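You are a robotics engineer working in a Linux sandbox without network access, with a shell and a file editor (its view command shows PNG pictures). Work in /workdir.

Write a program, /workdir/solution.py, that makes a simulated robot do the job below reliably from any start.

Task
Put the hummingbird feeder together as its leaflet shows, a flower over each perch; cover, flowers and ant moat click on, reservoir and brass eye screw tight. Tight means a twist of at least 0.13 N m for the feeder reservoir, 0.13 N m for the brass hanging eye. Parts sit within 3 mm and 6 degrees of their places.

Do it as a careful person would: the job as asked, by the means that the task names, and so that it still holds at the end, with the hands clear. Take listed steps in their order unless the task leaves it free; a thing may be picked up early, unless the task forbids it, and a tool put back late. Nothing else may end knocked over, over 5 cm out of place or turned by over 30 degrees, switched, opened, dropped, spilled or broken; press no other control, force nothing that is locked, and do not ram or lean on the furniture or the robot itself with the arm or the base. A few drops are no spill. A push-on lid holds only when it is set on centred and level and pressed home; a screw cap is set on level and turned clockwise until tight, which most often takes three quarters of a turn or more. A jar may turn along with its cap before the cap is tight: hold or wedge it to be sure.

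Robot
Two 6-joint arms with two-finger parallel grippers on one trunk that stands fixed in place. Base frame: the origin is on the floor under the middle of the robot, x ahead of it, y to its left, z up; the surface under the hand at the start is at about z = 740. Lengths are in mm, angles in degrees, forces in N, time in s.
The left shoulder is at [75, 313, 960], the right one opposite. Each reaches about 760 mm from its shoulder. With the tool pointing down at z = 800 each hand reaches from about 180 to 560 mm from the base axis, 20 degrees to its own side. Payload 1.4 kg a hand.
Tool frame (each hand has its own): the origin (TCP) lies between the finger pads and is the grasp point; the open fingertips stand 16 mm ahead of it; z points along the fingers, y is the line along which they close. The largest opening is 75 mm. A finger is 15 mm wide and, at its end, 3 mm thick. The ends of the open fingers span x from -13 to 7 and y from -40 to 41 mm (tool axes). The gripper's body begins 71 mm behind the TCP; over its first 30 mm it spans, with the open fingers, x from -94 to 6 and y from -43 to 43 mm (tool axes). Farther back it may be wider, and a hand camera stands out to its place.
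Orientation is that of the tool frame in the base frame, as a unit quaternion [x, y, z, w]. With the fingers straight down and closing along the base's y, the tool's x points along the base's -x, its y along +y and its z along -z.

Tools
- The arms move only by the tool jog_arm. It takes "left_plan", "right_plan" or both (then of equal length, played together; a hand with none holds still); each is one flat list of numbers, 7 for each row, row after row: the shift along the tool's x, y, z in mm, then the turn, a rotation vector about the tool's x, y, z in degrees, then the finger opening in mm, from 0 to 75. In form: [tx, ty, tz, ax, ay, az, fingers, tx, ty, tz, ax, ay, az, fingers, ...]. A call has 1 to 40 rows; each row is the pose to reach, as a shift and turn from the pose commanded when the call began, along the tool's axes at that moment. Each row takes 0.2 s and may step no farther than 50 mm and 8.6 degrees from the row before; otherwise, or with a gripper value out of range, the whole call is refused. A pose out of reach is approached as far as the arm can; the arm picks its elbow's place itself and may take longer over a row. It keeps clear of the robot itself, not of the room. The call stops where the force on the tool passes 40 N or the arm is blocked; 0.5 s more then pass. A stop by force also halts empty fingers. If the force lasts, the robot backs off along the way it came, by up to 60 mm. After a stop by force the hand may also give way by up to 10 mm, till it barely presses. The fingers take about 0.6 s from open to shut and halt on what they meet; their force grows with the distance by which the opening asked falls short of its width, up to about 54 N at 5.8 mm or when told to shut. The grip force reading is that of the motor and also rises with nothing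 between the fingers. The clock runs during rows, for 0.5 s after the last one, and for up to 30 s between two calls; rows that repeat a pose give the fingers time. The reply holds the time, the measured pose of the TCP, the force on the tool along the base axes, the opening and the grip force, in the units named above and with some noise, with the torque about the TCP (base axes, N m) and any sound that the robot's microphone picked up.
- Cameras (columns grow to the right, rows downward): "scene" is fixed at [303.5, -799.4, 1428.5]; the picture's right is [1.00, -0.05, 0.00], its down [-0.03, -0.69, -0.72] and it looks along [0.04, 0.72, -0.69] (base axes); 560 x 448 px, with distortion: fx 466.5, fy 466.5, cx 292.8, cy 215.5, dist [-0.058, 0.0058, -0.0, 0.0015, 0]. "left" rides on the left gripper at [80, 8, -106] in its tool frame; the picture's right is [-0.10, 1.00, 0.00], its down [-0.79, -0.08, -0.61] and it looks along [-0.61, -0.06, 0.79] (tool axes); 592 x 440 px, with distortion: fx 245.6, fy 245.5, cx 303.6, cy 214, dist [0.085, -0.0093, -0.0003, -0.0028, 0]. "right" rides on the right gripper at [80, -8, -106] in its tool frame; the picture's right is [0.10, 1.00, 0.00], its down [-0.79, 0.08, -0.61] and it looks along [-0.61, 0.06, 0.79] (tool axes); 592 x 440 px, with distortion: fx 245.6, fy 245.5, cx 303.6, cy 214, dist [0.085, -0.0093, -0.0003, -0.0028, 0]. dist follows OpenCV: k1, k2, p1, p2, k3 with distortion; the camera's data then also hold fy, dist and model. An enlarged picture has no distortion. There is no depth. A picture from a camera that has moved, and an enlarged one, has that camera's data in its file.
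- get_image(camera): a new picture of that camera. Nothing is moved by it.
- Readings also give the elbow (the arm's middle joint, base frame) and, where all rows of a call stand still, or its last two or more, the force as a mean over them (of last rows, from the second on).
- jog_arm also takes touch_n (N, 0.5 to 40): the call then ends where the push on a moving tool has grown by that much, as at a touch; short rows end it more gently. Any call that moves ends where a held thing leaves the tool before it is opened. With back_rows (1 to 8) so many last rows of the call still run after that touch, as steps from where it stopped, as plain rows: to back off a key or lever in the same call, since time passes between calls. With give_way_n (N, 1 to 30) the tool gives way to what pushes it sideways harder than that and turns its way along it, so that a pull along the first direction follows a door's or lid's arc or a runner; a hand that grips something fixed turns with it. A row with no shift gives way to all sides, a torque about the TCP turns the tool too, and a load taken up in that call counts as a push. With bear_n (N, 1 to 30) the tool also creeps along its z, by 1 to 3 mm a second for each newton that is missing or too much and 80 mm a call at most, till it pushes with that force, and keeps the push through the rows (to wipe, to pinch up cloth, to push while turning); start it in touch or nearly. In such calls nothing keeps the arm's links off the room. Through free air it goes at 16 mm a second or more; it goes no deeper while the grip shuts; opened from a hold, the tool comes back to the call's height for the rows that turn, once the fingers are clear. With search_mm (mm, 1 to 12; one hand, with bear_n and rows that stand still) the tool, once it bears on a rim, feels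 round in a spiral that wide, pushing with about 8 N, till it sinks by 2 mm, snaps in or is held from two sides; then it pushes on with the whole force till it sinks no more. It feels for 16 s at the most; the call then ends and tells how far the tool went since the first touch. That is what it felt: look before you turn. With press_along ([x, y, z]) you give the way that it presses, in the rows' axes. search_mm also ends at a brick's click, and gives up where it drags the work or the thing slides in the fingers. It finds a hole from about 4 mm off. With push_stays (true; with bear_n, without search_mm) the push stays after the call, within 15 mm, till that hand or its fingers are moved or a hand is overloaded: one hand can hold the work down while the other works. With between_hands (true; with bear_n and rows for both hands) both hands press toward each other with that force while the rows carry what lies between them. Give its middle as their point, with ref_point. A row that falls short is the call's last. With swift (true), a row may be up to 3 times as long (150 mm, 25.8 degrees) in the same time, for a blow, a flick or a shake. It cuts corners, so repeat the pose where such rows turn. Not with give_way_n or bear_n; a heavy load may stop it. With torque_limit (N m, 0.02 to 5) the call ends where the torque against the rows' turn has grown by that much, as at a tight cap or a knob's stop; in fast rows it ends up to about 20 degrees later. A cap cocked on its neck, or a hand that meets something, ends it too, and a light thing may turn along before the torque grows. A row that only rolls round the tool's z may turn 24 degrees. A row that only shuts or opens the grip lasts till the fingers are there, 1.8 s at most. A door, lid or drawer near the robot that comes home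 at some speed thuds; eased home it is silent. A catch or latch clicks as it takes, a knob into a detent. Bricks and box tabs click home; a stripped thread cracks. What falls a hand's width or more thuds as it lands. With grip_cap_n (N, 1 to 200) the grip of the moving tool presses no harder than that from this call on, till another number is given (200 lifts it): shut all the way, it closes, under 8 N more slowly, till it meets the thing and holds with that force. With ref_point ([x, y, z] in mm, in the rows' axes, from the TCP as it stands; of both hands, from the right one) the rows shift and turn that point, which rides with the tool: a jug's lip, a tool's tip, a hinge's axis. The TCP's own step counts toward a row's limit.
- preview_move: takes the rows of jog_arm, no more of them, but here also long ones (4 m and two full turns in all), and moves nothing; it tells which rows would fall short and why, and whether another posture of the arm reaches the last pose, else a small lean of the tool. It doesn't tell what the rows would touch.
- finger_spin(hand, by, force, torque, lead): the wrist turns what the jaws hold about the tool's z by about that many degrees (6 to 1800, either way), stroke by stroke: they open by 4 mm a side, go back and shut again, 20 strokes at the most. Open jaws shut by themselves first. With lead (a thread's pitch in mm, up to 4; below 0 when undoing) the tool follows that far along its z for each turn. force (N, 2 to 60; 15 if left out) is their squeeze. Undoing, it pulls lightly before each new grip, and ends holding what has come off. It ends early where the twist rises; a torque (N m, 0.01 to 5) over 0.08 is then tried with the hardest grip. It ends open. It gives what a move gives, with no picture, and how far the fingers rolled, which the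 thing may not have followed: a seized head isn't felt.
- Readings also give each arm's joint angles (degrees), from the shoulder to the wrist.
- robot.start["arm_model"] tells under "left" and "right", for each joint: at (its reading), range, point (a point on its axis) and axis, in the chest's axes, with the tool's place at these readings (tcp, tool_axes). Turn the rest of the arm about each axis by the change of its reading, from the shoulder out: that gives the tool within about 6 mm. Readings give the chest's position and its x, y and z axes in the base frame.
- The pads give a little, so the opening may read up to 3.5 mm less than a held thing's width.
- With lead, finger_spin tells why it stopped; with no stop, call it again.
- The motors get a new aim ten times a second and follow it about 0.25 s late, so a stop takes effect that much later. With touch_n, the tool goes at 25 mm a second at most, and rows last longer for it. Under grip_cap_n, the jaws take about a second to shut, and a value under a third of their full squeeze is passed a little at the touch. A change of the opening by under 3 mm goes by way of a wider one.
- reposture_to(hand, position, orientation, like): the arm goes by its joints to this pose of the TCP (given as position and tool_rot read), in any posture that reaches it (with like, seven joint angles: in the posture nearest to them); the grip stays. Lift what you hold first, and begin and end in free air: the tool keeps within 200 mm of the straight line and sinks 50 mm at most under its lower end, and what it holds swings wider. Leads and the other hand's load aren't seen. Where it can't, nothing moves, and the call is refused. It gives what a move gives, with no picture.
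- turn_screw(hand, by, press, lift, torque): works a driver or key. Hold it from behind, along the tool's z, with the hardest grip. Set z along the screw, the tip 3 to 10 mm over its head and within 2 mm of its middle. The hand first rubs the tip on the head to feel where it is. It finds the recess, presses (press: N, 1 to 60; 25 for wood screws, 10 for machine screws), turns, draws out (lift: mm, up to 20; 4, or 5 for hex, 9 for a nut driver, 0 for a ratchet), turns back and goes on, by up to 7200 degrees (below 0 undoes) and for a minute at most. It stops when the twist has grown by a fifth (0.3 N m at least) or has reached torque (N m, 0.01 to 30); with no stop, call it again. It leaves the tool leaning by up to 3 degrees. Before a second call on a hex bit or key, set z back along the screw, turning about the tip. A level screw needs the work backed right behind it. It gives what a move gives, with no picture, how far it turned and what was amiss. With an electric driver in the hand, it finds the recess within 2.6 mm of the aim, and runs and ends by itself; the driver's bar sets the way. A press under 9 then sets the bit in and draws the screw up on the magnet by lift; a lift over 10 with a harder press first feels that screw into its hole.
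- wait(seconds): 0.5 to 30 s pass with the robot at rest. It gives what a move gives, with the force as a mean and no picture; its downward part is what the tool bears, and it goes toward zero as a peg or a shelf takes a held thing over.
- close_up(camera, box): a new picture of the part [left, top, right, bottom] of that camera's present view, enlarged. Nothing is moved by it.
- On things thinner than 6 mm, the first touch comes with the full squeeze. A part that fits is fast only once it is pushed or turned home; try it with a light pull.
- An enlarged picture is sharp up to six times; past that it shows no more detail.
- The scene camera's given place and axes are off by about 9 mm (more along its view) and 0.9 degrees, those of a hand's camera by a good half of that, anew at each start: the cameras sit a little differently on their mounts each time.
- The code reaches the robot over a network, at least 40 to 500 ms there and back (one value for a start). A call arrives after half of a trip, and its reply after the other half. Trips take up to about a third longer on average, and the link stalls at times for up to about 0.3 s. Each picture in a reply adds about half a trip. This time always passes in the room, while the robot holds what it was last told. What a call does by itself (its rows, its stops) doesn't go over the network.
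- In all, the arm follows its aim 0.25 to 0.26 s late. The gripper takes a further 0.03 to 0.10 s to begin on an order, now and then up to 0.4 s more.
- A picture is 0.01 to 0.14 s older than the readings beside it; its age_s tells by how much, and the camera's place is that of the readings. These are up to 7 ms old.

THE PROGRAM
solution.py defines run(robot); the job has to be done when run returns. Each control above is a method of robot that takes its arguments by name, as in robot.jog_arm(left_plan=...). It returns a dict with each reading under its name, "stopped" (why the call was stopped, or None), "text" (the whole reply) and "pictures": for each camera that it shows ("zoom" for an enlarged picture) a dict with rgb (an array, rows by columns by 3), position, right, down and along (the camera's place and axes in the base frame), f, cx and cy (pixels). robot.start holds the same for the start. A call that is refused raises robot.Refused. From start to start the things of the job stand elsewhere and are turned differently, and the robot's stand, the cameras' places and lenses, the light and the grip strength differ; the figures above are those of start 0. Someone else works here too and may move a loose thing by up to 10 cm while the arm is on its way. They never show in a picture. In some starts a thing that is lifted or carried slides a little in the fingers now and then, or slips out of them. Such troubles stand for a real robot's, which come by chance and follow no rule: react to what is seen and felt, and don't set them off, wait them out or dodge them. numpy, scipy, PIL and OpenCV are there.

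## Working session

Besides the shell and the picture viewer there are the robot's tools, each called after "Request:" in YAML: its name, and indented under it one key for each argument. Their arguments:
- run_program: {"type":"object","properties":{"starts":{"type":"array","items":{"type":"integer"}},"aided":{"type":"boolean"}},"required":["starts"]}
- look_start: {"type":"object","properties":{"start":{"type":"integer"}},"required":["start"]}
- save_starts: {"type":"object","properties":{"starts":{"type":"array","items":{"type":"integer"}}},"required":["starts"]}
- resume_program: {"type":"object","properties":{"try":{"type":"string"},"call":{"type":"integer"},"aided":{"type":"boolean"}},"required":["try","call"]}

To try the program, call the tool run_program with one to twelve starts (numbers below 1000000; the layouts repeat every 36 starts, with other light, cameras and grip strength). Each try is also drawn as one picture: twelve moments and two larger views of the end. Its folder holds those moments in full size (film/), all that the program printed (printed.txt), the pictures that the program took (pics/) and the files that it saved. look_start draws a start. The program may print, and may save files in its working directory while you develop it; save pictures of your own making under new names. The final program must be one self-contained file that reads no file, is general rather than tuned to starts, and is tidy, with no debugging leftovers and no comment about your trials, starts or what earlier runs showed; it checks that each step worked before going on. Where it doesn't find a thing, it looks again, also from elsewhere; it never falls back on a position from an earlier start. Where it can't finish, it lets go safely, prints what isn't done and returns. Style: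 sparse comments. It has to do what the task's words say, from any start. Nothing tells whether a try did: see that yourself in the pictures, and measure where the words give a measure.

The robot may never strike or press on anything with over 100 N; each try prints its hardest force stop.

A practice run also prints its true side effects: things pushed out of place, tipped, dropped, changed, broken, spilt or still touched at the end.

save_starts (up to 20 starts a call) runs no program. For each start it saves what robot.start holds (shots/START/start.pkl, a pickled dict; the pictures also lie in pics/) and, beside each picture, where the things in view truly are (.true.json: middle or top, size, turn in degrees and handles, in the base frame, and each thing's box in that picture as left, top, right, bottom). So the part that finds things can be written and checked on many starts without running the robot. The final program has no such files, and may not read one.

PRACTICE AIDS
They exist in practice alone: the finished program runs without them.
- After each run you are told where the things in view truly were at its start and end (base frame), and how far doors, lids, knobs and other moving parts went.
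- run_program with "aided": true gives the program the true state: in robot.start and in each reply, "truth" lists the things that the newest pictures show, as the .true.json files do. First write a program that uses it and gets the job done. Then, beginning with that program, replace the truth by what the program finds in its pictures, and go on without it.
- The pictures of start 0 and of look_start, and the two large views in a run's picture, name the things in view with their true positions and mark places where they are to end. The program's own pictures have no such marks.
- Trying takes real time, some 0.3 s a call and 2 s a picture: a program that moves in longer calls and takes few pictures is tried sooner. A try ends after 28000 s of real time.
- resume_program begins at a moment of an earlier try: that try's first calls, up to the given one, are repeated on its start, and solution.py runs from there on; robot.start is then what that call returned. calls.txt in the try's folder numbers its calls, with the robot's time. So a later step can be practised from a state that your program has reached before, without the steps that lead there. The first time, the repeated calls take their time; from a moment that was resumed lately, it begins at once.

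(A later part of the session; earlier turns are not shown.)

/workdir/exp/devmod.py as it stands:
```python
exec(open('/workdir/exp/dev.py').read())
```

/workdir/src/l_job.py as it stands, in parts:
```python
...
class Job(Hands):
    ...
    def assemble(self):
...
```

```bash
cd /workdir; cat src/j_cell.py src/k_hands.py
```

```text
# ---------------------------------------------------------------- looking

# The places of the tool from which an arm surveys its half of the table: x, y and lean.
SURVEY = ((400, 300, 5), (260, 440, 0), (500, 440, 20), (500, 170, 20), (260, 150, 0))


class Cell:
    """The robot and what it knows of the things on the table."""

    def __init__(self, robot):
        self.robot = robot
        self.arms = [Arm(self.call, hand, robot.start) for hand in HANDS]
        self.base, self.table = Thing("base", pose(p=(0, 0, -TABLE))), None
        self.things = [Thing("robot", pose(p=(0, 0, TABLE))), self.base]
        self.stays, self.blanks, self.working = [], [], None
        self.snaps = self.popped = self.surveys = 0

    def loose(self, *kinds):
        return [thing for thing in self.things if thing.kind in kinds and thing.parent is None]

    def fitted(self, *kinds):
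        return [thing for thing in self.things if thing.kind in kinds and thing.parent is not None]

    def call(self, name, **arguments):
        try:
            reply = getattr(self.robot, name)(**arguments)
        except self.robot.Refused as refusal:
            raise Trouble("%s was refused: %s" % (name, refusal))
        DEV.log(name, arguments, reply)  # dev
        for sound in re.findall("snap|pop", str(reply.get("heard"))):
            self.snaps += sound == "snap"
            self.popped = max(self.popped + (1 if sound == "pop" else -1), 0)
        for arm in self.arms if "left_position" in reply else ():
            arm.read(reply)
            if arm.load is not None and arm.width < min(arm.held_width - 2.5, 0.7 * arm.held_width):
                part, arm.load, arm.lost = arm.load, None, True
                part.put(raised(part.T, TABLE - part.T[2, 3]))
                raise Trouble("the %s slipped out of the fingers" % part.kind)
        return reply

    def travel(self, arm, T):
        """Takes an arm to a pose through free air, once the other is out of the way."""
        if self.working not in (None, arm):
            self.park(self.working)
        self.working = arm
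        goal, spare = arm.angles(T)
        if spare < 1.5:
            raise Trouble("out of the %s arm's reach" % arm.hand)
        for q in route(arm, goal, self.things):
            arm.jump(q)

    def park(self, arm):
        options = [(k, arm, [pose(DOWN, (x, y * arm.side, 990))]) for k, (x, y) in enumerate(((280, 480), (190, 560)))]
        self.travel(arm, easiest(options, 75, self.things, 25)[1][0])
        self.working = None

    def visit(self, arms, point, distance, turn=0.0):
        """Brings a camera to rest at a distance from a point."""
        arm, T = viewpoint(arms, point, distance, self.things, turn)
        self.travel(arm, T)
        arm.rest(3, 75)
        return arm

    def close_up(self, arm, thing, spare):
        """An enlarged picture of a part, with the other parts nearby noted as hiding it."""
        view = arm.close_up(apply(thing.T, thing.shape.shell), spare)
        self.screen(view, thing)
        return view

    def screen(self, view, thing):
        for other in self.things:
            merged = {thing.kind, other.kind} == {"base", "cover"} and thing.root is other.root
            if other is not thing and other.shape and not merged and norm(other.middle - thing.middle) < 230:
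                view.hide(other.shape, other.T, 1.5)

    def sight(self, arm, thing, reach=4.0):
        """Corrects the place of a part that is about where it is believed to be; otherwise looks around for it."""
        view = self.close_up(arm, thing, 8 + reach)
        found = fit([view], thing.shape, thing.T, reach, (8, 8, 3, 1.5, 1.5, 8))
        DEV.fit(view, thing.shape, thing.T, found, thing.kind)  # dev
        if found.score < 0.6:
            return self.locate(arm, thing, 45)
        self.note(view, thing, found)
        return view

    def locate(self, arm, thing, spare):
        """Finds anew how a loose part lies, within spare of where it is believed to be."""
        view, shape = self.close_up(arm, thing, spare), thing.shape
        valid = unhidden(view, [other for other in self.things if other is not thing])
        rivals = [other for other in self.loose(*SHAPES) if other.shape.colour == shape.colour]
        guesses = []
        for blob in blobs(view, shape.colour, valid):
            matches = match_blob(view, blob, valid, shape, resting_poses(thing.kind))
            by_rest = {round(T[2, 3]): (overlap, T, blob) for overlap, T in matches[::-1] if overlap > 0.3}
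            guesses += [(overlap, T, blob) for overlap, T, blob in by_rest.values()
                        if min(rivals, key=lambda other: norm(other.middle - apply(T, shape.middle))) is thing]
        results = []
        for _, T, blob in sorted(guesses, key=lambda guess: -guess[0])[:4]:
            found = fit([view], shape, T, 3 + shape.radius / 9, (12, 12, 2 + shape.radius / 5, 5, 5, 10), 9)
            drawn = (view.silhouette(shape, found.T) > 0) & valid
            overlap = (drawn & blob).sum() / (drawn | blob).sum()
            DEV.say("  guess", "%.2f z %.1f -> score %.2f overlap %.2f" % (_, T[2, 3] - TABLE, found.score, overlap))  # dev
            results.append((found.score * min(1, found.shown / 0.3) + overlap, found))
        worth, found = max(results, key=lambda result: result[0], default=(0, Fit(thing.T)))
        DEV.fit(view, shape, thing.T, found, "locate " + thing.kind)  # dev
        if worth < 1.05:
            self.blanks.append(Thing(thing.kind, thing.T))
            raise Trouble("the %s is not where it was" % thing.kind)
        found.T = nearest_turn(thing.kind, found.T, thing.T)
        thing.stay = thing.stay if self.table is None else None
        self.note(view, thing, found)
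        return view

    def note(self, view, thing, found):
        """Takes a fit as a part's place and, if it stands level, learns the arm's errors from it."""
        level = thing.kind != "perch" and found.T[2, 2] > 0.975
        if level and thing.kind in ("base", "cover", "moat") and found.score > 0.75 and found.shown > 0.4:
            if thing.stay is None:
                thing.stay = Stay(thing.kind, found.T)
                self.stays = self.stays[:1] + self.stays[1:][-14:] + [thing.stay]
            thing.stay.add(view, found)
            calibrate(self.arms, self.stays, 3 if self.table is None else 1)
            before, view.T = view.T, view.arm.camera(view.bent)
            found.T = view.T @ inv(before) @ found.T
        rest = levelled(found.T) if level else found.T
        low = apply(rest, thing.shape.shell)[:, 2].min() - TABLE
        propped = any(other.distance(thing.middle) < 16 for other in self.loose("board", "stand"))
        on_table = thing is self.base or abs(low) < 4 and not propped
        thing.put(found.blend(raised(rest, -low), (99, 99, 0.6 if on_table else 99, *[0.25 if level else 9] * 2, 99)))
        thing.examined = True

    def examine(self, thing):
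        """Goes to look at a loose part and at those right beside it."""
        arm = self.visit(self.arms, thing.middle, 150 + 1.2 * thing.shape.radius, 50 * (len(thing.failures) % 3 - 1)
                         * bool(thing.failures))
        self.locate(arm, thing, 40)
        for other in self.loose(*SHAPES):
            if not other.examined and thing.distance(other.middle) < other.shape.radius + 30:
                with contextlib.suppress(Trouble):
                    self.locate(arm, other, 25)
        return arm

    def tour(self):
        """Pictures of the whole table; each tour takes them from other places than the last."""
        views, aside = [], (0, 1, -1)[self.surveys % 3]
        self.surveys += 1
        for arm in sorted(self.arms, key=lambda arm: arm is not self.working):
            for x, y, lean in SURVEY:
                T = pose(rot_y(-lean) @ rot_z(25 * aside) @ DOWN, (x, y * arm.side - 35 * aside, 980))
                if room([T], 75, self.things) > 20 and arm.angles(T)[1] > 2:
                    self.travel(arm, T)
                    arm.rest(2, 75)
                    if arm.mount is arm.given_mount:
                        find_mount(arm)
                    views.append(arm.picture())
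        return views

    def find_base(self, views):
        base, guesses = self.base, []
        for view in views:
            valid = unhidden(view, self.loose("leaflet"))
            for blob in blobs(view, "red", valid):
                for overlap, T in match_blob(view, blob, valid, base.shape, resting_poses("base"))[:1]:
                    if overlap > 0.45:
                        found = fit([view], base.shape, T, 14, (25, 25, 25, 6, 6, 10))
                        guesses.append((overlap * found.score ** 2 * found.shown ** 0.5, T))
        DEV.say("base guesses", [(round(w, 2), T[:2, 3].round()) for w, T in sorted(guesses, key=lambda g: -g[0])])  # dev
        for _, T in sorted(guesses, key=lambda guess: -guess[0])[:3]:
            base.put(nearest_turn("base", T, base.T))
            base.stay = None
            with contextlib.suppress(Trouble):
                arm = self.visit(self.arms, base.middle, 300)
                self.locate(arm, base, 50)
                return arm
        raise Trouble("the base is not to be seen")

    def tune(self):
        """Learns the errors of both arms by looking at the base from several sides."""
        for arm in sorted(self.arms, key=lambda arm: arm is not self.working):
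            for distance, turn in ((240, 80), (240, -80), (320, 20), (210, 0)):
                with contextlib.suppress(Trouble):
                    self.locate(self.visit([arm], self.base.middle, distance, turn), self.base, 40)
            DEV.say("errors", arm.hand, arm.errors)  # dev

    def find_loose(self, views, kinds, table):
        """Replaces the loose parts of these kinds, and the furniture, by what the views show."""
        self.things = [thing for thing in self.things if thing.kind == "robot" or thing.root is self.base] + table.things
        found = detect(views, kinds, self.things, table)
        for kind in kinds:
            ranked = [(weight * 0.3 ** sum(blank.kind == kind and norm(blank.middle - thing.middle) < 25
                                           for blank in self.blanks), thing) for weight, thing in found if thing.kind == kind]
            ranked.sort(key=lambda entry: -entry[0])
            DEV.say("found", kind, [(round(w, 2), t.middle.round()) for w, t in ranked[:COUNTS[kind] + 1]])  # dev
            self.things += [thing for _, thing in ranked[:COUNTS[kind] - len(self.fitted(kind))]]

    def survey(self):
        """Finds everything anew."""
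        if self.surveys == 0:
            for arm in self.arms:
                arm.balance = colour_balance(arm.lens)
                self.park(arm)
        views = self.tour()
        self.find_loose(views, ["reservoir"], Table(views))
        arm = self.find_base(views)
        if self.table is None:
            self.tune()
        else:
            self.audit(arm)
        for view in views:
            view.T = view.arm.camera(view.bent)
        self.table = Table(views)
        self.find_loose(views, [kind for kind in ORDER if len(self.fitted(kind)) < COUNTS[kind]], self.table)
        DEV.survey(self)  # dev

    def shows(self, view, part):
        """Whether a part is seen at its place; None if that is hidden."""
        view.unhide()
        self.screen(view, part)
        shown, alike = presence(view, part.shape, part.T, view.open)
        DEV.say("  shows", part.kind, "%.2f %.2f" % (shown, alike))  # dev
        return None if shown < 0.15 else alike > (0.25 if part.kind == "reservoir" else 0.55)

    def audit(self, arm):
        """Looks which seats of the feeder are taken, and corrects what is believed."""
        view = arm.close_up(apply(self.base.T, np.vstack([circle(110, 20), circle(30, 225)])))
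        for kind in ("perch", "flower", "reservoir", "moat", "eye"):
            for parent, seat in itertools.product([self.base] if kind == "perch" else self.fitted(SEATS[kind][0]),
                                                  SEATS[kind][1]):
                known = [part for part in self.fitted(kind) if norm((part.pose - seat)[:2, 3]) < 9]
                part = known[0] if known else Thing(kind, seat)
                part.parent = parent
                seen = self.shows(view, part)
                if seen and not known and kind in ("perch", "flower"):
                    self.things.append(part)
                if seen is False and known:
                    self.things = [thing for thing in self.things if not thing.rides_on(part)]

    def measure_cover(self, arm):
        """Finds how far the cover is turned on the base, by its flowers or else its holes."""
        cover, flowers = self.fitted("cover")[0], self.fitted("flower")
        view = self.sight(arm, self.base)
        view.unhide()
        for part in self.fitted("reservoir", "moat", "eye"):
            view.hide(part.shape, part.T, 1.5)
        if flowers:
            turns = np.arange(-45, 45, 0.5)
            match = np.array([sum(np.prod(presence(view, flower.shape, cover.T @ pose(rot_z(turn)) @ flower.pose, view.open))
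                                  for flower in flowers) for turn in turns])
            peak = np.clip(match - 0.6 * match.max(), 0, None) @ np.exp(4j * np.radians(turns))
            turn = np.degrees(np.angle(peak)) / 4
        else:
            found = fit([view], cover.shape, cover.T, 4, (1, 1, 1, 0.3, 0.3, 6))
            DEV.fit(view, cover.shape, cover.T, found, "holes")  # dev
            turn = gap(cover.T, found.T)[5]
        self.seat_cover(cover, wrap(heading(cover.pose[:, 0]) + turn, 90))
        DEV.say("cover turn %.1f" % heading(cover.pose[:, 0]))  # dev
        return heading(cover.pose[:, 0])

    def seat_cover(self, cover, turn):
        cover.parent, cover.hand, cover.pose = self.base, None, SEATS["cover"][1][0] @ pose(rot_z(turn))
        self.base.shape = joined([(SHAPES["base"], np.eye(4)), (cover.shape, cover.pose)])
# ---------------------------------------------------------------- handling

class Hands(Cell):
    """Taking, carrying and setting down."""

    def check_hold(self, arm):
        """Finds how the load sits in the fingers, also if it has slid or swung."""
        part = arm.load
        view = arm.close_up(apply(part.T, part.shape.shell), 14)
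        for rider in self.things:
            if rider.root is part and rider.kind not in (part.kind, "cover"):
                view.hide(rider.shape, rider.T, 1.5)
        view.T = arm.eye
        best = fit([view], part.shape, part.pose, 3, (2, 1, 1.5, 2, 4, 2))
        if best.score < 0.72:
            starts = [pose(rot_y(turn), (x, 0, z)) @ part.pose for turn, x, z in (
                (0, 0, 0), (14, 0, 0), (-14, 0, 0), (28, 0, 0), (-28, 0, 0), (0, 5, 0), (0, -5, 0), (0, 0, 5), (0, 0, 10))]
            if 0 < SYMMETRY[part.kind] <= 90:
                starts += [part.pose @ pose(rot_z(SYMMETRY[part.kind] * share)) for share in (-0.3, 0.3, 0.5)]
            other = max((fit([view], part.shape, T, 5, (4, 1, 4, 2, 8, 4)) for T in starts), key=lambda found: found.score)
            DEV.say("  hold %.2f, other %.2f" % (best.score, other.score))  # dev
            best = other if other.score > best.score + 0.06 else best
        DEV.fit(view, part.shape, part.pose, best, "held " + part.kind)  # dev
        if best.score > 0.4:
            part.pose = best.T
        return best.score > 0.4

    def take(self, part, plan):
        """From just behind a grasp, closes on a part and lifts it."""
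        arm, grasp = plan.arm, plan.grasp
        at = part.T @ grasp.T
        part.failures.append((arm, at))
        arm.glide(backed(at, 12), rest=1)
        arm.settle(backed(at, 12), 2.0, tries=2)
        arm.glide(at, 8)
        arm.settle(at, 1.2, tries=3, rise=1.0)
        DEV.say("at grasp", gap(arm.T, at))  # dev
        arm.grip(0)
        DEV.say("gripped %.1f of %.1f" % (arm.width, grasp.width))  # dev
        part.examined, part.stay = False, None
        if abs(arm.width + 0.8 - grasp.width) > 3.5 or arm.width < 1.5:
            arm.grip(plan.opening)
            self.withdraw(arm)
            return False
        part.put(part.T, hand=arm)
        part.pose[1, 3] -= apply(part.pose, grasp.T[:3, 3])[1]
        arm.load, arm.held_width = part, arm.width
        arm.glide(self.above(arm, arm.T, 45), 15, rest=1)
        self.check_hold(arm)
        return True

    def above(self, arm, T, height):
        """The pose raised by as much of a height as the arm can reach."""
        poses = np.array([raised(T, by) for by in np.linspace(height, 0, 9)])
        return poses[np.argmax(arm.angles(poses)[1] > 3)]

    def withdraw(self, arm):
        arm.glide(way_out(arm, arm.T, max(arm.width, 0), self.things), 15, rest=1)

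    def let_go(self, arm, extra=10):
        """Opens the fingers, with no push left in the arm."""
        part = arm.load
        arm.push(0, (0, 0, 0), 2)
        if part is not None:
            part.put(part.T)
        arm.load = None
        arm.grip(arm.width + extra)

    def set_down(self, arm, goal):
        part = arm.load
        self.travel(arm, self.above(arm, goal @ inv(part.pose), 35))
        arm.rest(2)
        self.check_hold(arm)
        there = goal @ inv(part.pose)
        arm.glide(raised(there, 6), 10, rest=1)
        arm.settle(raised(there, 6), 2.0, tries=2)
        arm.glide(raised(arm.T, there[2, 3] - arm.T[2, 3] - 2), 2.5, rest=1)
        DEV.say("set down", part.kind, goal[:2, 3].round(), gap(goal, part.T), arm.force)  # dev
        self.let_go(arm, 14)
        part.failures, part.examined, part.stay = [], False, None
        self.withdraw(arm)

    def stops(self, part, every_rest=False, taboo=()):
        taboo = list(taboo) + [self.base.T] * (part is not self.base)
        return stopovers(part, free_spots(self.table, part, self.things, taboo), every_rest)

    def plan(self, part, goals):
        """The next move that brings a part toward one of its goals, and the stops if it ends at one."""
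        best, via = choose(self.arms, part, goals, self.things), None
        for every_rest in (False, True):
            if best is None or best.cost > DETOUR + 2 and not every_rest:
                stops, falls = self.stops(part, every_rest)
                costs = remaining_costs(self.arms, part, stops, falls, goals, self.things)
                detour = choose(self.arms, part, stops, self.things, costs, best.cost if best else np.inf)
                if detour is not None:
                    best, via = detour, (stops, 2 * costs)
        if best is None:
            self.blanks.append(Thing(part.kind, part.T))
            raise Stuck("no way was found to take the %s" % part.kind)
        DEV.plan(part, best, via)  # dev
        return best, via

    def fetch(self, part, goals):
        """Takes a part, by way of the table if need be. Returns the arm and the goal that it is held for."""
        for _ in range(7):
            if not part.examined:
                self.examine(part)
            plan, via = self.plan(part, goals)
            arm, planned = plan.arm, part.T
            self.travel(arm, backed(planned @ plan.grasp.T, 55))
            arm.rest(3, plan.opening)
            self.sight(arm, part)
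            change = gap(planned @ plan.grasp.T, part.T @ plan.grasp.T)
            if norm(change[:3]) > 12 or norm(change[3:]) > 15 or strain(arm, (part.T @ plan.grasp.T)[None]) == np.inf:
                continue
            if self.take(part, plan):
                goal = None if via else best_goal(arm, goals, self.things)
                if goal is not None:
                    return arm, goal
                self.set_aside(arm, via)
        raise Trouble("the %s could not be taken" % part.kind)

    def set_aside(self, arm, via=None):
        """Sets the load down on the table, at one of the stops given if it can."""
        part = arm.load
        goal = best_goal(arm, via[0], self.things, via[1]) if via else None
        for every_rest in (False, True):
            if goal is None:
                stops = self.stops(part, every_rest)[0]
                goal = best_goal(arm, stops, self.things, norm(stops[:, :3, 3] - part.middle, axis=1) / 150)
        if goal is None:
            raise Trouble("there is no place for the %s" % part.kind)
        self.set_down(arm, goal)

    def move_base(self, period, cost_of, unease=0.0):
        """Brings the base to the place that costs least, clearing that first.

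        Its turn there matters up to a period. To stay costs unease more.
        """
        base, places = self.base, work_places(self.table, self.base, self.things, range(0, period, max(15, period // 12)))
        costs = cost_of(np.array([T for T, _, _ in places])) + [crowding for _, crowding, _ in places]
        costs[0] += unease
        for k in np.argsort(costs)[:25]:
            T, _, blocking = places[k]
            if k == 0 or costs[k] == np.inf:
                break
            goals = np.array([T @ pose(rot_z(a)) for a in range(0, 360, period)])
            if choose(self.arms, base, goals, [thing for thing in self.things if thing not in blocking], 0.0):
                DEV.say("move base", T[:2, 3], "%.1f for %.1f" % (costs[k], costs[0]), [b.kind for b in blocking])  # dev
                for part in blocking:
                    self.set_down(*self.fetch(part, self.stops(part, taboo=[T])[0]))
                self.set_down(*self.fetch(base, goals))
                self.examine(base)
                return
        DEV.say("base stays %.1f" % costs[0])  # dev
```

```bash
cd /workdir; cat src/l_job.py
```

```text
# ---------------------------------------------------------------- the job

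# How deep a part must sink to have found its hole, and the pushes that may take it home.
FITS = {"cover": (4, (5, 10, 16)), "perch": (4, (2,)), "flower": (2.5, (6, 12, 18, 25)), "gasket": (0, ()),
        "reservoir": (3, (5,)), "moat": (2.5, (6, 12, 18)), "eye": (1.5, (4,))}
# Per thread: its pitch, the turn it takes at least, the push and the twist that tighten it, the opening between strokes.
THREADS = {"reservoir": (3.4, 540, 14, 0.2, 75), "eye": (1.1, 780, 12, 0.18, 58)}
# Where a fingertip may press a part that clicks on.
PRESS_SPOTS = {"cover": (44, 12.5), "moat": (25, 34), "flower": (0, 18)}


def about(axis, angle, T, pitch=0.0):
    """T screwed about the z of a pose."""
    return axis @ pose(rot_z(angle), (0, 0, pitch * angle / 360)) @ inv(axis) @ T


class Job(Hands):
    """The steps of the leaflet."""

    stuck = False

    def sight_seat(self, arm, parent, reach):
        """Sights the base and, far above it, the moat as well."""
        self.sight(arm, self.base, reach)
        if parent.kind == "moat":
            view = self.close_up(arm, parent, 10)
            found = fit([view], parent.shape, parent.T, 3, (3, 3, 0.7, 0.5, 0.5, 1))
            DEV.fit(view, parent.shape, parent.T, found, "top")  # dev
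            if found.score > 0.6:
                parent.put(shifted(parent.T, (found.T - parent.T)[:3, 3] * (1, 1, 0)), parent.parent)

    def enter(self, arm, parent, seat):
        """Starts the load into its hole. After a miss it lifts a little and lands on the likeliest spot left."""
        part, entry, deep = arm.load, ENTRY[arm.load.kind], FITS[arm.load.kind][0]
        foot = np.array([0, 0, part.shape.shell[:, 2].min()])

        def hand_at(height, aside=(0, 0)):
            return shifted(parent.T @ seat, (*aside, height)) @ inv(part.pose)

        def tip():
            return apply(part.pose, foot)

        def offset():
            return apply(part.T, foot) - apply(parent.T @ seat, foot)

        self.travel(arm, self.above(arm, hand_at(entry + 6), 26))
        arm.rest(2)
        if not self.check_hold(arm):
            raise Trouble("the %s is not seen in the fingers" % part.kind)
        self.sight(arm, self.base)
        arm.glide(hand_at(entry + 5), 10, rest=1)
        arm.settle(hand_at(entry + 4.5), 1.5, tip(), tries=3)
        spots, misses = np.array(list(itertools.product(np.arange(-5, 5.1, 0.25), repeat=2))), []
        for attempt in range(12):
            if attempt % 3 == 2:
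                self.check_hold(arm)
            self.sight_seat(arm, parent, 3)
            chance = np.exp(-norm(spots, axis=1) ** 2 / 1.2) + 0.03 * np.exp(-norm(spots, axis=1) ** 2 / 12)
            for miss in misses:
                chance *= 1 - 0.9 * np.exp(-norm(spots - miss, axis=1) ** 4)
            aside = spots[np.argmax(cv2.GaussianBlur(chance.reshape(41, 41), (0, 0), 2.5))]
            arm.settle(hand_at(entry, aside), 0.35, tip(), tries=4, rise=0)
            DEV.hover = offset()  # dev
            arm.dip(offset()[2] - entry + 1.5, apply(part.T, foot))
            landed = offset()
            arm.glide(raised(arm.T, min(entry - deep - 2 - landed[2], -2)), 2, rest=1)
            self.base.stay = None
            DEV.say("peck", part.kind, aside, "hover", DEV.hover, "landed", landed, "then", offset(), arm.force)  # dev
            if offset()[2] < entry - deep + 0.5 or not deep:
                return
            early = offset()[2] + 0.4 - entry
            misses.append(landed[:2])
            # The height of the first touch tells how far along the camera's ray the part was misjudged.
            if attempt == 0 and abs(early) < 3.5:
                ray = apply(part.T, foot) - (arm.T @ arm.eye)[:3, 3]
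                error = early * np.r_[0.8 * ray[:2] / -ray[2], -1]
                part.put(shifted(part.T, error), hand=arm)
                misses = [landed[:2] + error[:2]]
            rim = max(offset()[2], entry)
            for _ in range(3):
                if offset()[2] < rim + 1.5:
                    arm.dip(offset()[2] - rim - 3, apply(part.T, foot))
        raise Trouble("the %s did not find its hole" % part.kind)

    def free_seats(self, kind):
        return [seat for seat in SEATS[kind][1] if all(norm((part.pose - seat)[:2, 3]) > 9 for part in self.fitted(kind))]

    def fit_part(self, kind):
        """Takes a loose part of a kind, puts it on a free seat and checks that it sits there."""
        if not self.loose(kind):
            raise Trouble("no loose %s is in sight" % kind)
        part = min(self.loose(kind), key=lambda part: norm(part.middle - self.base.middle))
        parent = next(thing for thing in self.things if thing.kind == SEATS[kind][0])
        seats = [seat @ pose(rot_z(a)) for seat in self.free_seats(kind) for a in range(0, 360, TURN_STEPS[kind])]
        early = ENTRY[kind] * (kind == "gasket")
        DEV.say("=====", kind)  # dev
        arm, goal = self.fetch(part, raised(parent.T @ np.array(seats), early))
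        seat = min(seats, key=lambda seat: norm(gap(parent.T @ seat, goal)))
        snaps = self.snaps
        self.enter(arm, parent, seat)
        tip = part.pose[:3, 3]
        if kind not in THREADS and kind != "gasket":
            arm.glide(raised(arm.T, (parent.T @ seat - part.T)[2, 3] - 1), 3, rest=1)
        for force in FITS[kind][1]:
            if self.snaps == snaps:
                arm.push(force, tip)
                DEV.say("push", force, gap(parent.T @ seat, part.T), arm.force, self.snaps - snaps)  # dev
        arm.load = None
        part.parent, part.hand, part.pose = parent, None, seat
        part.firm = kind in ("perch", "gasket") or kind in PRESS_SPOTS and self.snaps > snaps
        if kind in THREADS:
            return self.tighten(part, arm)
        if kind == "cover":
            self.seat_cover(part, 0)
        self.let_go(arm, {"cover": 20, "moat": 18}.get(kind, 10))
        self.withdraw(arm)
        self.check_fit(arm, part)

    def check_fit(self, arm, part):
        arm.rest(1, 75)
        if part.kind == "cover":
            self.measure_cover(arm)
        else:
            self.sight(arm, self.base)
        view = self.close_up(arm, part, 10)
        found = fit([view], part.shape, part.T, 3, (3, 3, 3, 5, 5, 5))
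        DEV.fit(view, part.shape, part.T, found, "seated " + part.kind)  # dev
        if self.shows(view, part) is False and part.kind != "gasket":
            self.things.remove(part)
            raise Trouble("the %s is not on its seat" % part.kind)

    def press(self, part):
        """Presses a part with the shut fingertips; tells whether it clicked."""
        radius, height = PRESS_SPOTS[part.kind]
        spots = [pose(rot_z(a)) @ pose(rot_y(lean) @ rot_z(yaw) @ DOWN, (radius, 0, height)) @ pose(p=(0, 0, -16))
                 for a in range(45, 360, 90) for lean in range(0, 41, 10) for yaw in range(0, 360, 30)]
        poses = part.T @ np.array(spots)
        options = [(cost, arm, [backed(T, 6), backed(T, 40)])
                   for arm in self.arms for cost, T in zip(working_strain(arm, poses, 40), poses)]
        arm, (near, far) = easiest(options, 2, self.things, 3)
        spot, snaps, tip = inv(part.T) @ backed(near, -6), self.snaps, (0, 0, 16)
        self.travel(arm, far)
        arm.rest(2, 40)
        self.sight(arm, self.base)
        arm.grip(0)
        arm.glide(backed(part.T @ spot, 6), 12, rest=1)
        arm.settle(backed(part.T @ spot, 6), 1.5, tip, tries=2)
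        arm.glide(backed(part.T @ spot, -2), 2.5, rest=1)
        for force in (6, 12, 20):
            if self.snaps == snaps:
                arm.push(force, tip)
        DEV.say("pressed", part.kind, gap(part.T @ spot, arm.T), arm.force, self.snaps - snaps)  # dev
        arm.push(0, tip, 2)
        arm.glide(backed(arm.T, 40), 15, rest=1)
        self.base.stay, part.firm = None, True
        return self.snaps > snaps

    def secure(self):
        """Presses home whatever was heard to come loose."""
        for part in self.fitted("cover") + self.fitted("moat") + self.fitted("flower"):
            if self.popped:
                self.press(part)
        self.popped = 0

    def span(self, arm, axis, T):
        """How far an arm can turn clockwise about an axis from a pose."""
        poses = np.array([about(axis, -a, T) for a in range(0, 271, 10)])
        others = [thing for thing in self.things if thing.root is not self.base]
        fair = (arm.angles(poses)[1] > 4) & (np.abs(np.diff(arm.angles(poses[[0, *range(28)]])[0][:, 5])) < 40)
        count = np.argmin(np.r_[fair, False])
        while count > 1 and room(poses[:count:2], 60, others) < 12:
            count -= 2
        return 10 * (count - 1)

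    def regrip(self, part, arm):
        """Takes a threaded part from above, as far back as the wrist goes. Without an arm at it, one comes first."""
        holds = [grasp for grasp in grasps(part.kind) if grasp.lean == -10 and not grasp.cost]
        span, hand, grasp = max(((self.span(hand, part.T, part.T @ grasp.T), hand, grasp)
                                 for hand in ([arm] if arm else self.arms) for grasp in holds), key=lambda entry: entry[0])
        if span < 30:
            raise Trouble("no hand can turn the %s here" % part.kind)
        opening, there, swung = THREADS[part.kind][4], part.T @ grasp.T, False
        if arm:
            now = arm.T
            turn = (heading(there[:, 1]) - heading(now[:, 1])) % 360
            for by in (turn, turn - 360):
                way = [between(about(part.T, by * k, now), about(part.T, by * (k - 1), there), k)
                       for k in np.linspace(0, 1, int(abs(by) / 8) + 8)[1:]]
                q, spare = arm.angles(np.array(way))
                if not swung and spare.min() > 2 and np.abs(np.diff(q, axis=0)).max() < 30:
                    swung = arm.follow(way, rest=1)
            if not swung:
                self.withdraw(arm)
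        if not swung:
            self.travel(hand, way_out(hand, there, opening, self.things))
            hand.rest(3, opening)
            self.sight(hand, self.base)
            hand.glide(part.T @ grasp.T, 12, rest=1)
        self.sight_seat(hand, part.parent, 3)
        hand.settle(part.T @ grasp.T, 1.0, tries=3)
        hand.grip(0)
        DEV.say("regrip", part.kind, "span", span, "width %.1f of %.1f" % (hand.width, grasp.width), bool(swung))  # dev
        if abs(hand.width + 0.8 - grasp.width) > 4:
            raise Trouble("the %s is not between the fingers" % part.kind)
        return hand

    def stroke(self, arm, part, most, pace):
        """Bears down on a threaded part and turns it clockwise; tells how far, and whether the twist stopped it."""
        pitch, _, force, twist, _ = THREADS[part.kind]
        axis, tip = part.T, apply(inv(arm.T), part.T[:3, 3])
        arm.push(force, tip)
        start = arm.T
        angles = np.arange(pace, min(self.span(arm, axis, start), most) + 1, pace)
        stopped = len(angles) and arm.follow([about(axis, -a, start, pitch) for a in angles], rest=1, force=force,
                                             tip=tip, torque_limit=twist)["stopped"]
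        turned = (heading(start[:, 1]) - heading(arm.T[:, 1]) + 30) % 360 - 30
        DEV.say("stroke", part.kind, "%.0f of %s" % (turned, angles[-1:]), bool(stopped), arm.force, arm.torque)  # dev
        part.pose = part.pose @ pose(rot_z(-turned))
        part.turned += turned
        self.base.stay = None
        return turned, bool(stopped)

    def straighten_cover(self, arm, part):
        """While the cover is loose, turns it back by the part in the fingers; tells how far it had slipped."""
        slipped = turn = self.measure_cover(arm)
        for _ in range(4):
            if abs(turn) > 1.5:
                start, axis = arm.T, part.T
                arm.follow([about(axis, -a, start) for a in np.linspace(0, turn, int(abs(turn) / 3) + 3)[1:]], rest=2)
                self.base.stay = None
                turn = self.measure_cover(arm)
        return abs(slipped)

    def tighten(self, part, arm=None):
        """Screws a part home stroke by stroke, until the twist stops the hand twice in a row."""
        arm = arm or self.regrip(part, None)
        for _ in range(16):
            if self.stroke(arm, part, 270, 5)[1] and part.turned > THREADS[part.kind][1]:
                turned, stopped = self.stroke(arm, part, 30, 3)
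                part.firm = stopped and turned < 15
            arm.push(0, (0, 0, 0), 2)
            held = part.T
            if self.popped:
                self.straighten_cover(arm, part)
            else:
                self.sight(arm, self.base, 8)
                part.put(pose(held[:3, :3], part.T[:3, 3]), part.parent)
            arm.grip(THREADS[part.kind][4])
            DEV.say("turned %.0f" % part.turned, part.firm)  # dev
            DEV.save(self)  # dev
            if part.firm or self.popped:
                self.withdraw(arm)
                return
            arm = self.regrip(part, arm)
        raise Trouble("the %s does not come tight" % part.kind)

    def undone(self):
        """The kinds of parts that are not all firmly in place, in the leaflet's order."""
        return [kind for kind in ORDER if sum(part.firm for part in self.fitted(kind)) < COUNTS[kind]]

    def arrange(self, kind):
        """Moves the feeder if the next parts are better fitted with it elsewhere."""
        early, late = self.loose("cover", "perch", "flower"), self.loose("gasket", "reservoir", "moat", "eye")
        seats, unease, self.stuck = self.free_seats("perch"), 15 * self.stuck, False
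        if kind not in ("cover", "perch", "flower"):
            self.move_base(15, lambda poses: screwing_costs(self.arms, poses, late))
        elif unease or not self.fitted("cover"):
            self.move_base(90 if len(seats) in (0, 4) else 360, lambda poses: trimming_costs(self.arms, poses, early, seats)
                           + np.minimum(screwing_costs(self.arms, poses, late), DETOUR + 4), unease)

    def step(self):
        """Does the next thing that is to be done."""
        if self.popped:
            return self.secure()
        kind = self.undone()[0]
        self.arrange(kind)
        for part in self.fitted(kind):
            if not part.firm:
                return self.tighten(part) if kind in THREADS else self.press(part)
        self.fit_part(kind)

    def clear_hands(self):
        """Sets down what is held, opens the fingers and takes the arm away."""
        arm = self.working
        if arm is not None:
            if arm.load is not None:
                arm.push(0, (0, 0, 0), 2)
                arm.glide(self.above(arm, arm.T, 30), 10)
                self.set_aside(arm)
            else:
                if arm.opening < 2:
                    self.let_go(arm, 18)
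                self.withdraw(arm)
            self.park(arm)

    def assemble(self):
        troubles, known = 0, False
        while troubles < 12:
            try:
                if not known:
                    self.clear_hands()
                    self.survey()
                    known = True
                while self.popped or self.undone():
                    self.step()
                    DEV.save(self)  # dev
                self.audit(self.visit(self.arms, apply(self.base.T, (0, 0, 60)), 330))
                if not self.undone():
                    break
            except Trouble as trouble:
                print("Starting over from a new look:", trouble)
                DEV.trouble(self, trouble)  # dev
                troubles, known, self.stuck = troubles + 1, False, isinstance(trouble, Stuck)
        with contextlib.suppress(Trouble):
            self.clear_hands()
        print("Not done: " + ", ".join(self.undone()) if self.undone() else "The feeder is assembled.")


def run(robot):
    Job(robot).assemble()
```

```bash
cd /workdir; cat > solution.py <<'E'
import sys; sys.path.insert(0,'/workdir/exp')
from devmod import *
@guarded
def run(robot): Job(robot).assemble()
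E
cat src/i_plan.py
```

```text
# ---------------------------------------------------------------- room and reach

# The balls (x, y, z, radius) of the hand that come nearest to the robot's trunk.
CORNERS = np.array([(89, 0, -119, 29)] + [(x, y, -78, 21) for x in (-5, -89) for y in (-36, 36)])


@functools.lru_cache(None)
def hand_balls(width):
    """Balls (x, y, z, radius) that fill the hand, in the tool's frame."""
    balls = []
    for z in (15.5, 12, 6, 0, -7, -14, -23, -32, -42, -52):
        back = np.interp(-z, (-16, -13, 14, 38, 62), (-6.4, -9.5, -32, -58, -100))
        thick = np.interp(-z, (-16, 14, 38, 62), (1.7, 6.5, 17, 27))
        spare = np.interp(-z, (-6, 14, 52), (0.3, 1.5, 5))
        xs = np.linspace(back, 4.5 if z > 14 else 7, int((7 - back) / (6 + spare * 2)) + 2)
        balls += [(x, side * (width / 2 + y), z, spare) for x in xs for y in (2 * spare, thick) for side in (-1, 1)]
    reach = max(32, width / 2 + 16)
    balls += [(x, y, -78, 23) for x in range(-5, -95, -21) for y in np.linspace(-reach, reach, 5)]
    balls += [(-44, 0, z, 44) for z in range(-115, -200, -27)] + [(-105, 0, -180, 58)]
    balls += [(x, 0, -122, 15) for x in range(0, 70, 16)] + [(89, 0, -119, 31)]
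    return np.array(balls)


def carried(poses, points):
    """Points of one frame at each of its poses."""
    return points @ poses[..., :3, :3].swapaxes(-1, -2) + poses[..., None, :3, 3]


def clearance(points, radii, things):
    """How far balls keep from the table and from things; more than 30 mm is not told apart."""
    points, radii = points.reshape(-1, 3), np.broadcast_to(radii, points.shape[:-1]).ravel()
    least = min((points[:, 2] - radii).min() - TABLE, 30)
    low, high = (points - radii[:, None]).min(0), (points + radii[:, None]).max(0)
    for thing in things:
        at, extent = thing.T[:3, 3], EXTENTS[thing.kind] + 30
        if ((at > low - extent) & (at < high + extent)).all():
            near = norm(points - at, axis=1) < extent + radii
            least = (thing.distance(points[near]) - radii[near]).min(initial=least)
    return least


def room(poses, width, things):
    balls = hand_balls(round(width))
    return clearance(carried(np.array(poses), balls[:, :3]), balls[:, 3], things)


def tightness(spare, least=0.8):
    return 3 * np.exp(-spare / 2) + 8 * max(0.8 - spare, 0) if spare > least else np.inf


def backed(T, by):
    return T @ pose(p=(0, 0, -by))


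def strain(arm, T):
    """What it costs an arm to work at poses T; infinite where it can't."""
    cost = np.full(T.shape[:-2], np.inf)
    fair = (T[..., 2, 2] < -0.3) & (norm(T[..., :3, 3] - arm.shoulder, axis=-1) < 790)
    T = T[fair]
    spare, lean = arm.angles(T)[1], np.degrees(np.arccos(np.minimum(-T[:, 2, 2], 1)))
    across, corners = np.clip(-arm.side * T[:, 1, 3] - 60, 0, None), carried(T, CORNERS[:, :3])
    free = (SOLIDS["robot"][0].distance(corners - UP * TABLE) > CORNERS[:, 3]).all(1)
    cost[fair] = np.where(free & (spare > 4), (lean / 22) ** 2 + 2 * (lean / 48) ** 4 + across / 40
                          + 3 * np.exp(np.minimum(4 - spare, 0) / 7), np.inf)
    return cost


def working_strain(arm, T, lift):
    """The strain at poses T and on the way down to them."""
    cost = strain(arm, T)
    fair = np.isfinite(cost)
    cost[fair] = np.maximum(cost[fair], np.maximum(strain(arm, raised(T[fair], lift)), strain(arm, backed(T[fair], lift))))
    return cost


def easiest(options, width, things, need):
    """Of (cost, arm, poses) options, the cheapest arm and poses at which the hand has the room it needs."""
    for cost, arm, poses in sorted(options, key=lambda option: option[0]):
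        if np.isfinite(cost) and room(poses, width, things) > need:
            return arm, poses
    raise Trouble("no hand can get there")


def viewpoint(arms, point, distance, things, turn=0.0):
    """An arm and a pose from which it sees a point above its fingers, turned about as wished round its line of sight."""
    options = []
    for arm, lean, yaw in itertools.product(arms, range(0, 61, 10), range(-90, 91, 30)):
        R = rot_z(heading(point - arm.shoulder)) @ rot_y(-lean) @ rot_z(yaw) @ DOWN
        T = pose(R, point) @ pose(p=-arm.eye[:3, 3] - distance * rot_y(-16)[:, 2])
        options.append((strain(arm, T[None])[0] + ((yaw - turn) / 35) ** 2, arm, [T]))
    arm, (T,) = easiest(options, 75, things, 25)
    return arm, T


def way_out(arm, T, width, things):
    """A pose in free air to which the hand has a straight way from T."""
    def worth(step):
        way = np.array([shifted(T, step * share) for share in (0.2, 0.4, 0.6, 0.8, 1)])
        if arm.angles(way)[1].min() < 2.5:
            return -np.inf
        return 3 * min(room(way, width, things), here - 0.5, 3) + min(room(way[-1:], width, things), 12)

    here, steps = room([T], width, things), [-T[:3, 2] * 55, UP * 55, -T[:3, 2] * 35, UP * 35]
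    steps += [UP * rise + unit(T[:3, 0] * (1, 1, 0)) * level for level, rise in ((45, 30), (-45, 30), (70, 8), (-70, 8))]
    return shifted(T, max(steps + [np.zeros(3)], key=worth))


def route(arm, goal, things):
    """Joint angles to pass on the way to a goal so that nothing is touched, the goal included."""
    balls = hand_balls(round(max(arm.opening, arm.width)))
    for thing in things:
        if thing.root is arm.load:
            shell = apply(inv(arm.T) @ thing.T, thing.shape.shell[::len(thing.shape.shell) // 50 + 1])
            balls = np.vstack([balls, np.pad(shell, ((0, 0), (0, 1)))])
    things = [thing for thing in things if thing.root is not arm.load]

    def least(q):
        T, _, places = forward(arm.hand, q + arm.errors[:6])
        shares = np.linspace(0, 1, 4)[:, None]
        forearm = apply(arm.stand, places[:, 2:3] * shares + places[:, 3:4] * (1 - shares))
        return min(clearance(carried(arm.stand @ T, balls[:, :3]), balls[:, 3], things), clearance(forearm, 52, things))

    def margin(a, b):
        """The room on a leg, beyond what its ends allow for."""
        q = np.linspace(a, b, int(np.abs(b - a)[:4].max() / 2.5 + np.abs(b - a).max() / 10) + 3)
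        return least(q[1:-1]) - min(22, ends - 3)

    def over(q, by):
        """Joint angles with the tool higher, and drawn in as far as that takes."""
        T = arm.stand @ forward(arm.hand, q + arm.errors[:6])[0]
        inward = unit((arm.shoulder - T[:3, 3]) * (1, 1, 0))
        for back in range(0, 200, 15):
            higher, spare = arm.angles(shifted(T, UP * by + inward * back))
            if spare > 4:
                return higher
        return q

    ends, best = least(np.array([arm.q, goal])), (-np.inf, [goal])
    for rises in ((0, 0), (0, 45), (45, 0), (45, 45), (100, 0), (0, 100), (100, 100), (160, 45), (45, 160), (170, 170)):
        stops = [over(q, by) for q, by in zip((arm.q, goal), rises) if by] + [goal]
        spare = min(margin(a, b) for a, b in zip([arm.q] + stops, stops))
        if spare > best[0]:
            best = spare, stops
        if spare > 0:
            break
    DEV.route(arm, best[0], ends, len(best[1]))  # dev
    return best[1]


# ---------------------------------------------------------------- grasps

Grasp = collections.namedtuple("Grasp", "T lean width cost")
ROUGH = 2.5
Plan = collections.namedtuple("Plan", "cost arm grasp opening goal")
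DETOUR = 9.0


@functools.lru_cache(None)
def grasps(kind):
    """All ways to hold a kind of part, as the tool's pose in the part's frame."""
    around, ends = range(0, 360, 15), (0, 180)
    # Per hold: where the pads meet the part, its width there, the depths in the fingers, and a cost.
    holds = {
        "base": [(pose(rot_z(a)) @ pose(rot_z(b), (0, 57.4, 21)), 3.2, (6,), 0) for a in around for b in ends],
        "cover": [(pose(rot_z(a), (0, 0, 25)), 42, (7, 11), 0) for a in around],
        "perch": [(pose(rot_z(a), (x, 0, 7)), 14, (12, 15), x * x / 50) for a in ends for x in (1, 4.5, 7.5)]
                 + [(pose(rot_z(a + 90), (0, y, 10.5)), 14, (13, 16), ROUGH) for a in ends for y in (-3, 3)]
                 + [(pose(rot_y(-23) @ rot_z(a), (-0.5, 0, 9)), 17.3, (13,), 2 * ROUGH) for a in range(0, 360, 30) if a % 90]
                 + [(pose(rot_z(a + 90), (15.5, 0, 6)), 45, (10, 13), ROUGH) for a in ends],
        "flower": [(pose(rot_z(a), (0, 0, 20)), 27, (8, 11), 0) for a in around],
        "gasket": [(pose(rot_z(a), (0, 0, 4)), 29, (14, 15), 0) for a in around],
        "reservoir": [(pose(rot_z(a), (0, 0, 95)), 56, (0,), 0) for a in around],
        "moat": [(pose(rot_z(a), (0, 0, 32)), 53, (2, 8), 0) for a in around],
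        "eye": [(pose(rot_z(a), (0, 0, 26)), 28.3 if a % 180 else 4.7, (9, 5), 0) for a in range(0, 360, 90)],
    }[kind]
    steepest = {"base": 50, "cover": 50, "gasket": 50, "perch": 170}.get(kind, 120)
    found, alone = [], [Thing(kind, pose(p=(0, 0, 2 * TABLE)))]
    for (frame, width, depths, cost), lean in itertools.product(holds, range(-steepest, steepest + 1, 10)):
        for k, depth in enumerate(depths):
            T = frame @ pose(DOWN @ rot_y(lean)) @ pose(p=(-np.interp(lean, (-30, 0, 30), (1.5, -1, -3)), 0, -depth))
            if room([alone[0].T @ T], min(width + 10, 75), alone) > 0.8:
                found.append(Grasp(T, lean, width, cost + 0.7 * k))
    return found


def grasps_of(thing, things):
    """A base with its cover on is held by the cover's collar."""
    for other in things:
        if other.kind == "cover" and other.parent is thing:
            return [grasp._replace(T=other.pose @ grasp.T) for grasp in grasps("cover")]
    return grasps(thing.kind)


def off_table(poses, options):
    """Whether the hand keeps off the table, for each grasp and each pose of the part."""
    lowest = np.zeros((len(options), len(poses)))
    for i, grasp in enumerate(options):
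        balls = hand_balls(round(grasp.width + 9))
        lowest[i] = (poses[:, 2] @ grasp.T @ np.c_[balls[:, :3], np.ones(len(balls))].T - balls[:, 3]).min(1)
    return lowest > TABLE + 0.8


def holding_strain(arm, poses, options, lift, fair=True):
    """The strain for each grasp and each pose of the part."""
    i, j = np.nonzero(np.broadcast_to(fair, (len(options), len(poses))))
    cost = np.full((len(options), len(poses)), np.inf)
    cost[i, j] = working_strain(arm, poses[j] @ np.array([grasp.T for grasp in options])[i], lift)
    return cost


def take_room(thing, grasp, things):
    """The room that the hand has to take a part, and the opening for it."""
    way = [backed(thing.T @ grasp.T, by) for by in (0, 15, 35, 55)]
    best = (-np.inf, 0)
    for extra in (22, 14, 9):
        opening = min(grasp.width + extra, 75)
        best = max(best, (min(room(way, opening, things), extra / 3), opening))
        if best[0] > 2.5:
            break
    return best


def place_room(goal, grasp, things):
    there = goal @ grasp.T
    return room([there, raised(there, 14), backed(there, 25)], min(grasp.width + 6, 75), things)


def choose(arms, thing, goals, things, extra=None, limit=np.inf):
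    """The cheapest plan to take a part straight to a goal, or None. Goals that cost extra are places on the table."""
    options, ranked = grasps_of(thing, things), []
    weight, extra, options = (0.5, extra, options) if extra is not None else (1.5, 0, [g for g in options if g.cost < ROUGH])
    others = [other for other in things if other.root is not thing]
    fair, at = off_table(thing.T[None], options), thing.T @ np.array([grasp.T for grasp in options])
    for arm in arms:
        take = holding_strain(arm, thing.T[None], options, 55, fair)[:, 0] + [grasp.cost for grasp in options]
        for hand, T in thing.failures:
            take += 5 * (hand is arm) * np.exp(-np.sum((at - T)[:, :3, :3] ** 2, (1, 2)) / 0.3)
        total = take[:, None] + weight * holding_strain(arm, goals, options, 25, take[:, None] < limit) + extra
        ranked += [(total[i, j], arm, i, j) for i in np.flatnonzero(take < limit) for j in np.argsort(total[i])[:6]]
    takes, best = functools.lru_cache(None)(lambda i: take_room(thing, options[i], things)), None
    for cost, arm, i, j in sorted(ranked, key=lambda entry: entry[0])[:1500]:
        if cost >= limit:
            break
        spare, opening = takes(i)
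        cost += tightness(spare, -3.5)
        if cost < limit:
            cost += tightness(place_room(goals[j], options[i], others))
        if cost < limit:
            best, limit = Plan(cost, arm, options[i], opening, goals[j]), cost
    return best


def best_goal(arm, goals, things, extra=0.0):
    """The goal to which an arm best takes its load as it is now held, or None."""
    grasp = Grasp(inv(arm.load.pose), 0, arm.width + 1, 0)
    others = [other for other in things if other.root is not arm.load]
    costs = holding_strain(arm, goals, [grasp], 25)[0] + extra
    ranked = [(costs[j] + 3 * np.exp(-spare / 2), j) for j in np.argsort(costs)[:40] if np.isfinite(costs[j])
              for spare in [place_room(goals[j], grasp, others)] if spare > -0.5]
    return goals[min(ranked)[1]] if ranked else None


def stopovers(thing, spots, every_rest=False):
    """Poses in which a part may be let go on the table, and for each the index of the one that it then falls into."""
    rests = RESTS[thing.kind][:1] + [levelled(thing.T)[:3, :3].T @ thing.T[:3, :3]] * bool(thing.T[2, 2] < 0.85)
    if every_rest:
        rests += [rest for rest in RESTS[thing.kind][1:] if not np.isscalar(rest)]
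    stable = len(rests)
    if thing.kind == "perch":
        rests += [rot_x(roll) @ rot_y(pitch) for roll in (-18, 0, 18) for pitch in (0, 23) if roll or not pitch]
    poses = [shifted(resting(thing.kind, rest, yaw), (x, y, 0)) for rest in rests for x, y in spots for yaw in range(0, 360, 30)]
    index, each = np.arange(len(poses)), max(12 * len(spots), 1)
    return np.array(poses).reshape(-1, 4, 4), np.where(index < stable * each, index, index % each)


def remaining_costs(arms, thing, stops, falls, goals, things):
    """What it would still cost to bring a part from each stop to a goal, by way of other stops if need be."""
    options, finishes, eases = grasps_of(thing, things), [], []
    others = [other for other in things if other.root is not thing]
    fair = off_table(stops, options)
    for arm in arms:
        costs = 1.5 * holding_strain(arm, goals, options, 25)
        finishes.append([row.min() + tightness(place_room(goals[row.argmin()], grasp, others))
                         if row.min() < 20 and grasp.cost < ROUGH else np.inf for row, grasp in zip(costs, options)])
        eases.append(holding_strain(arm, stops, options, 55, fair) + [[grasp.cost] for grasp in options])
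    ease = np.vstack(eases)
    direct, value = ease + np.concatenate(finishes)[:, None], np.full(len(stops), np.inf)
    for k in np.unique(falls):
        there = Thing(thing.kind, stops[k])
        for i in np.argsort(direct[:, k])[:4]:
            if direct[i, k] + 0.3 < value[k]:
                spare = take_room(there, options[i % len(options)], others + [there])[0]
                value[k] = min(value[k], direct[i, k] + tightness(spare))
    value = value[falls]
    for _ in range(2):
        value = np.minimum(value, (ease + (0.5 * ease + value).min(1, keepdims=True, initial=np.inf) + DETOUR).min(0)[falls])
    return value + DETOUR


# ---------------------------------------------------------------- places on the table

def table_grid(table, xs, ys, margin):
    grid = np.array([(x, y, TABLE) for x in xs for y in ys], float)
    return grid[table.margin(grid) > margin]


def footroom(grid, thing):
    """How far points of the table are from a thing that stands on it."""
    return np.min([thing.distance(grid + UP * z) for z in (4, 12, 22, 40)], 0)


def free_spots(table, thing, things, taboo=()):
    """Some places, spread over the table, where a part can lie with room around it."""
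    radius = norm((thing.shape.shell - thing.shape.middle)[:, :2], axis=1).max()
    grid = table_grid(table, range(230, 561, 15), range(-500, 501, 15), radius + 30)
    gaps = [footroom(grid, other) for other in things if other.root is not thing and other.kind != "robot"]
    gaps += [norm(grid - at[:3, 3], axis=1) - 125 for at in taboo]
    spare, spots = np.min(gaps, 0) - radius, set()
    for anchor in ((350, 0), (330, 130), (330, -130), (460, 60), (460, -60), (350, 300), (350, -300), thing.middle[:2]):
        cost = norm(grid[:, :2] - anchor, axis=1) + 6 * np.clip(55 - spare, 0, None) + np.where(spare > 18, 0, np.inf)
        if np.isfinite(cost.min(initial=np.inf)):
            spots.add(tuple(grid[np.argmin(cost), :2]))
    return sorted(spots)


def remoteness(arm, points):
    """What it costs an arm that things lie at these points, up to what it costs to have them handed over."""
    return np.clip((norm(np.reshape(points, (-1, 3)) - arm.shoulder, axis=1) - 640) / 12, 0, DETOUR)


def screwing_costs(arms, poses, parts):
    """What it costs to fit these parts and turn the threaded ones with the feeder at these poses."""
    costs = []
    for arm in arms:
        r = norm((poses[:, :3, 3] - arm.shoulder)[:, :2], axis=1)
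        fetching = remoteness(arm, [part.middle for part in parts]).sum()
        costs.append(np.where((r > 250) & (r < 412) & (poses[:, 0, 3] > 285), ((r - 340) / 45) ** 2 + fetching, np.inf))
    return np.min(costs, 0)


def trimming_costs(arms, poses, parts, seats):
    """What it costs to fit these parts, the perches on these seats, with the base at these poses."""
    base, options = Thing("base", pose(p=(0, 0, TABLE))), {}
    feeder = [base, Thing("cover", base.T @ SEATS["cover"][1][0])]
    for grasp in itertools.compress(grasps("perch"), off_table(resting_poses("perch")[:1], grasps("perch"))):
        if grasp.cost < ROUGH and place_room(base.T @ SEATS["perch"][1][0], grasp, feeder) > 1.5:
            options[grasp.lean, grasp.T[1, 1] > 0] = grasp
    goals = (poses[:, None] @ np.reshape(seats, (-1, 4, 4))).reshape(-1, 4, 4)
    perches = [part.middle for part in parts if part.kind == "perch"]
    total = np.min([1.5 * holding_strain(arm, goals, list(options.values()), 25).min(0).clip(0, 40)
                    + remoteness(arm, perches).sum() / max(len(perches), 1) for arm in arms], 0).reshape(len(poses), -1).sum(1)
    for part in parts:
        if part.kind != "perch":
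            total += np.min([2 * remoteness(arm, poses[:, :3, 3] - 60 * UP) + remoteness(arm, part.middle) for arm in arms], 0)
    return total


def work_places(table, base, things, yaws):
    """The base's own pose, then others on the table; for each, what its crowding costs and the parts in its way."""
    grid = table_grid(table, range(290, 541, 25), range(-400, 401, 25), 88)
    others = [thing for thing in things if thing.root is not base and thing.kind != "robot"]
    gaps = np.array([footroom(grid, thing) for thing in others])
    movable = np.array([thing.kind in SHAPES for thing in others])[:, None]
    blocking = gaps < np.where(movable, 112, 100)
    crowding = np.where(blocking, np.where(movable, DETOUR + 3, np.inf), 3 * np.exp(np.minimum(112 - gaps, 12) / 14))
    places = [(base.T, 0.0, [])]
    for k in np.flatnonzero(crowding.sum(0) < 3 * DETOUR):
        cost = DETOUR + crowding[:, k].sum() + norm(grid[k] - base.T[:3, 3]) / 200
        places += [(pose(rot_z(yaw), grid[k]), cost, list(itertools.compress(others, blocking[:, k]))) for yaw in yaws]
    return places
```

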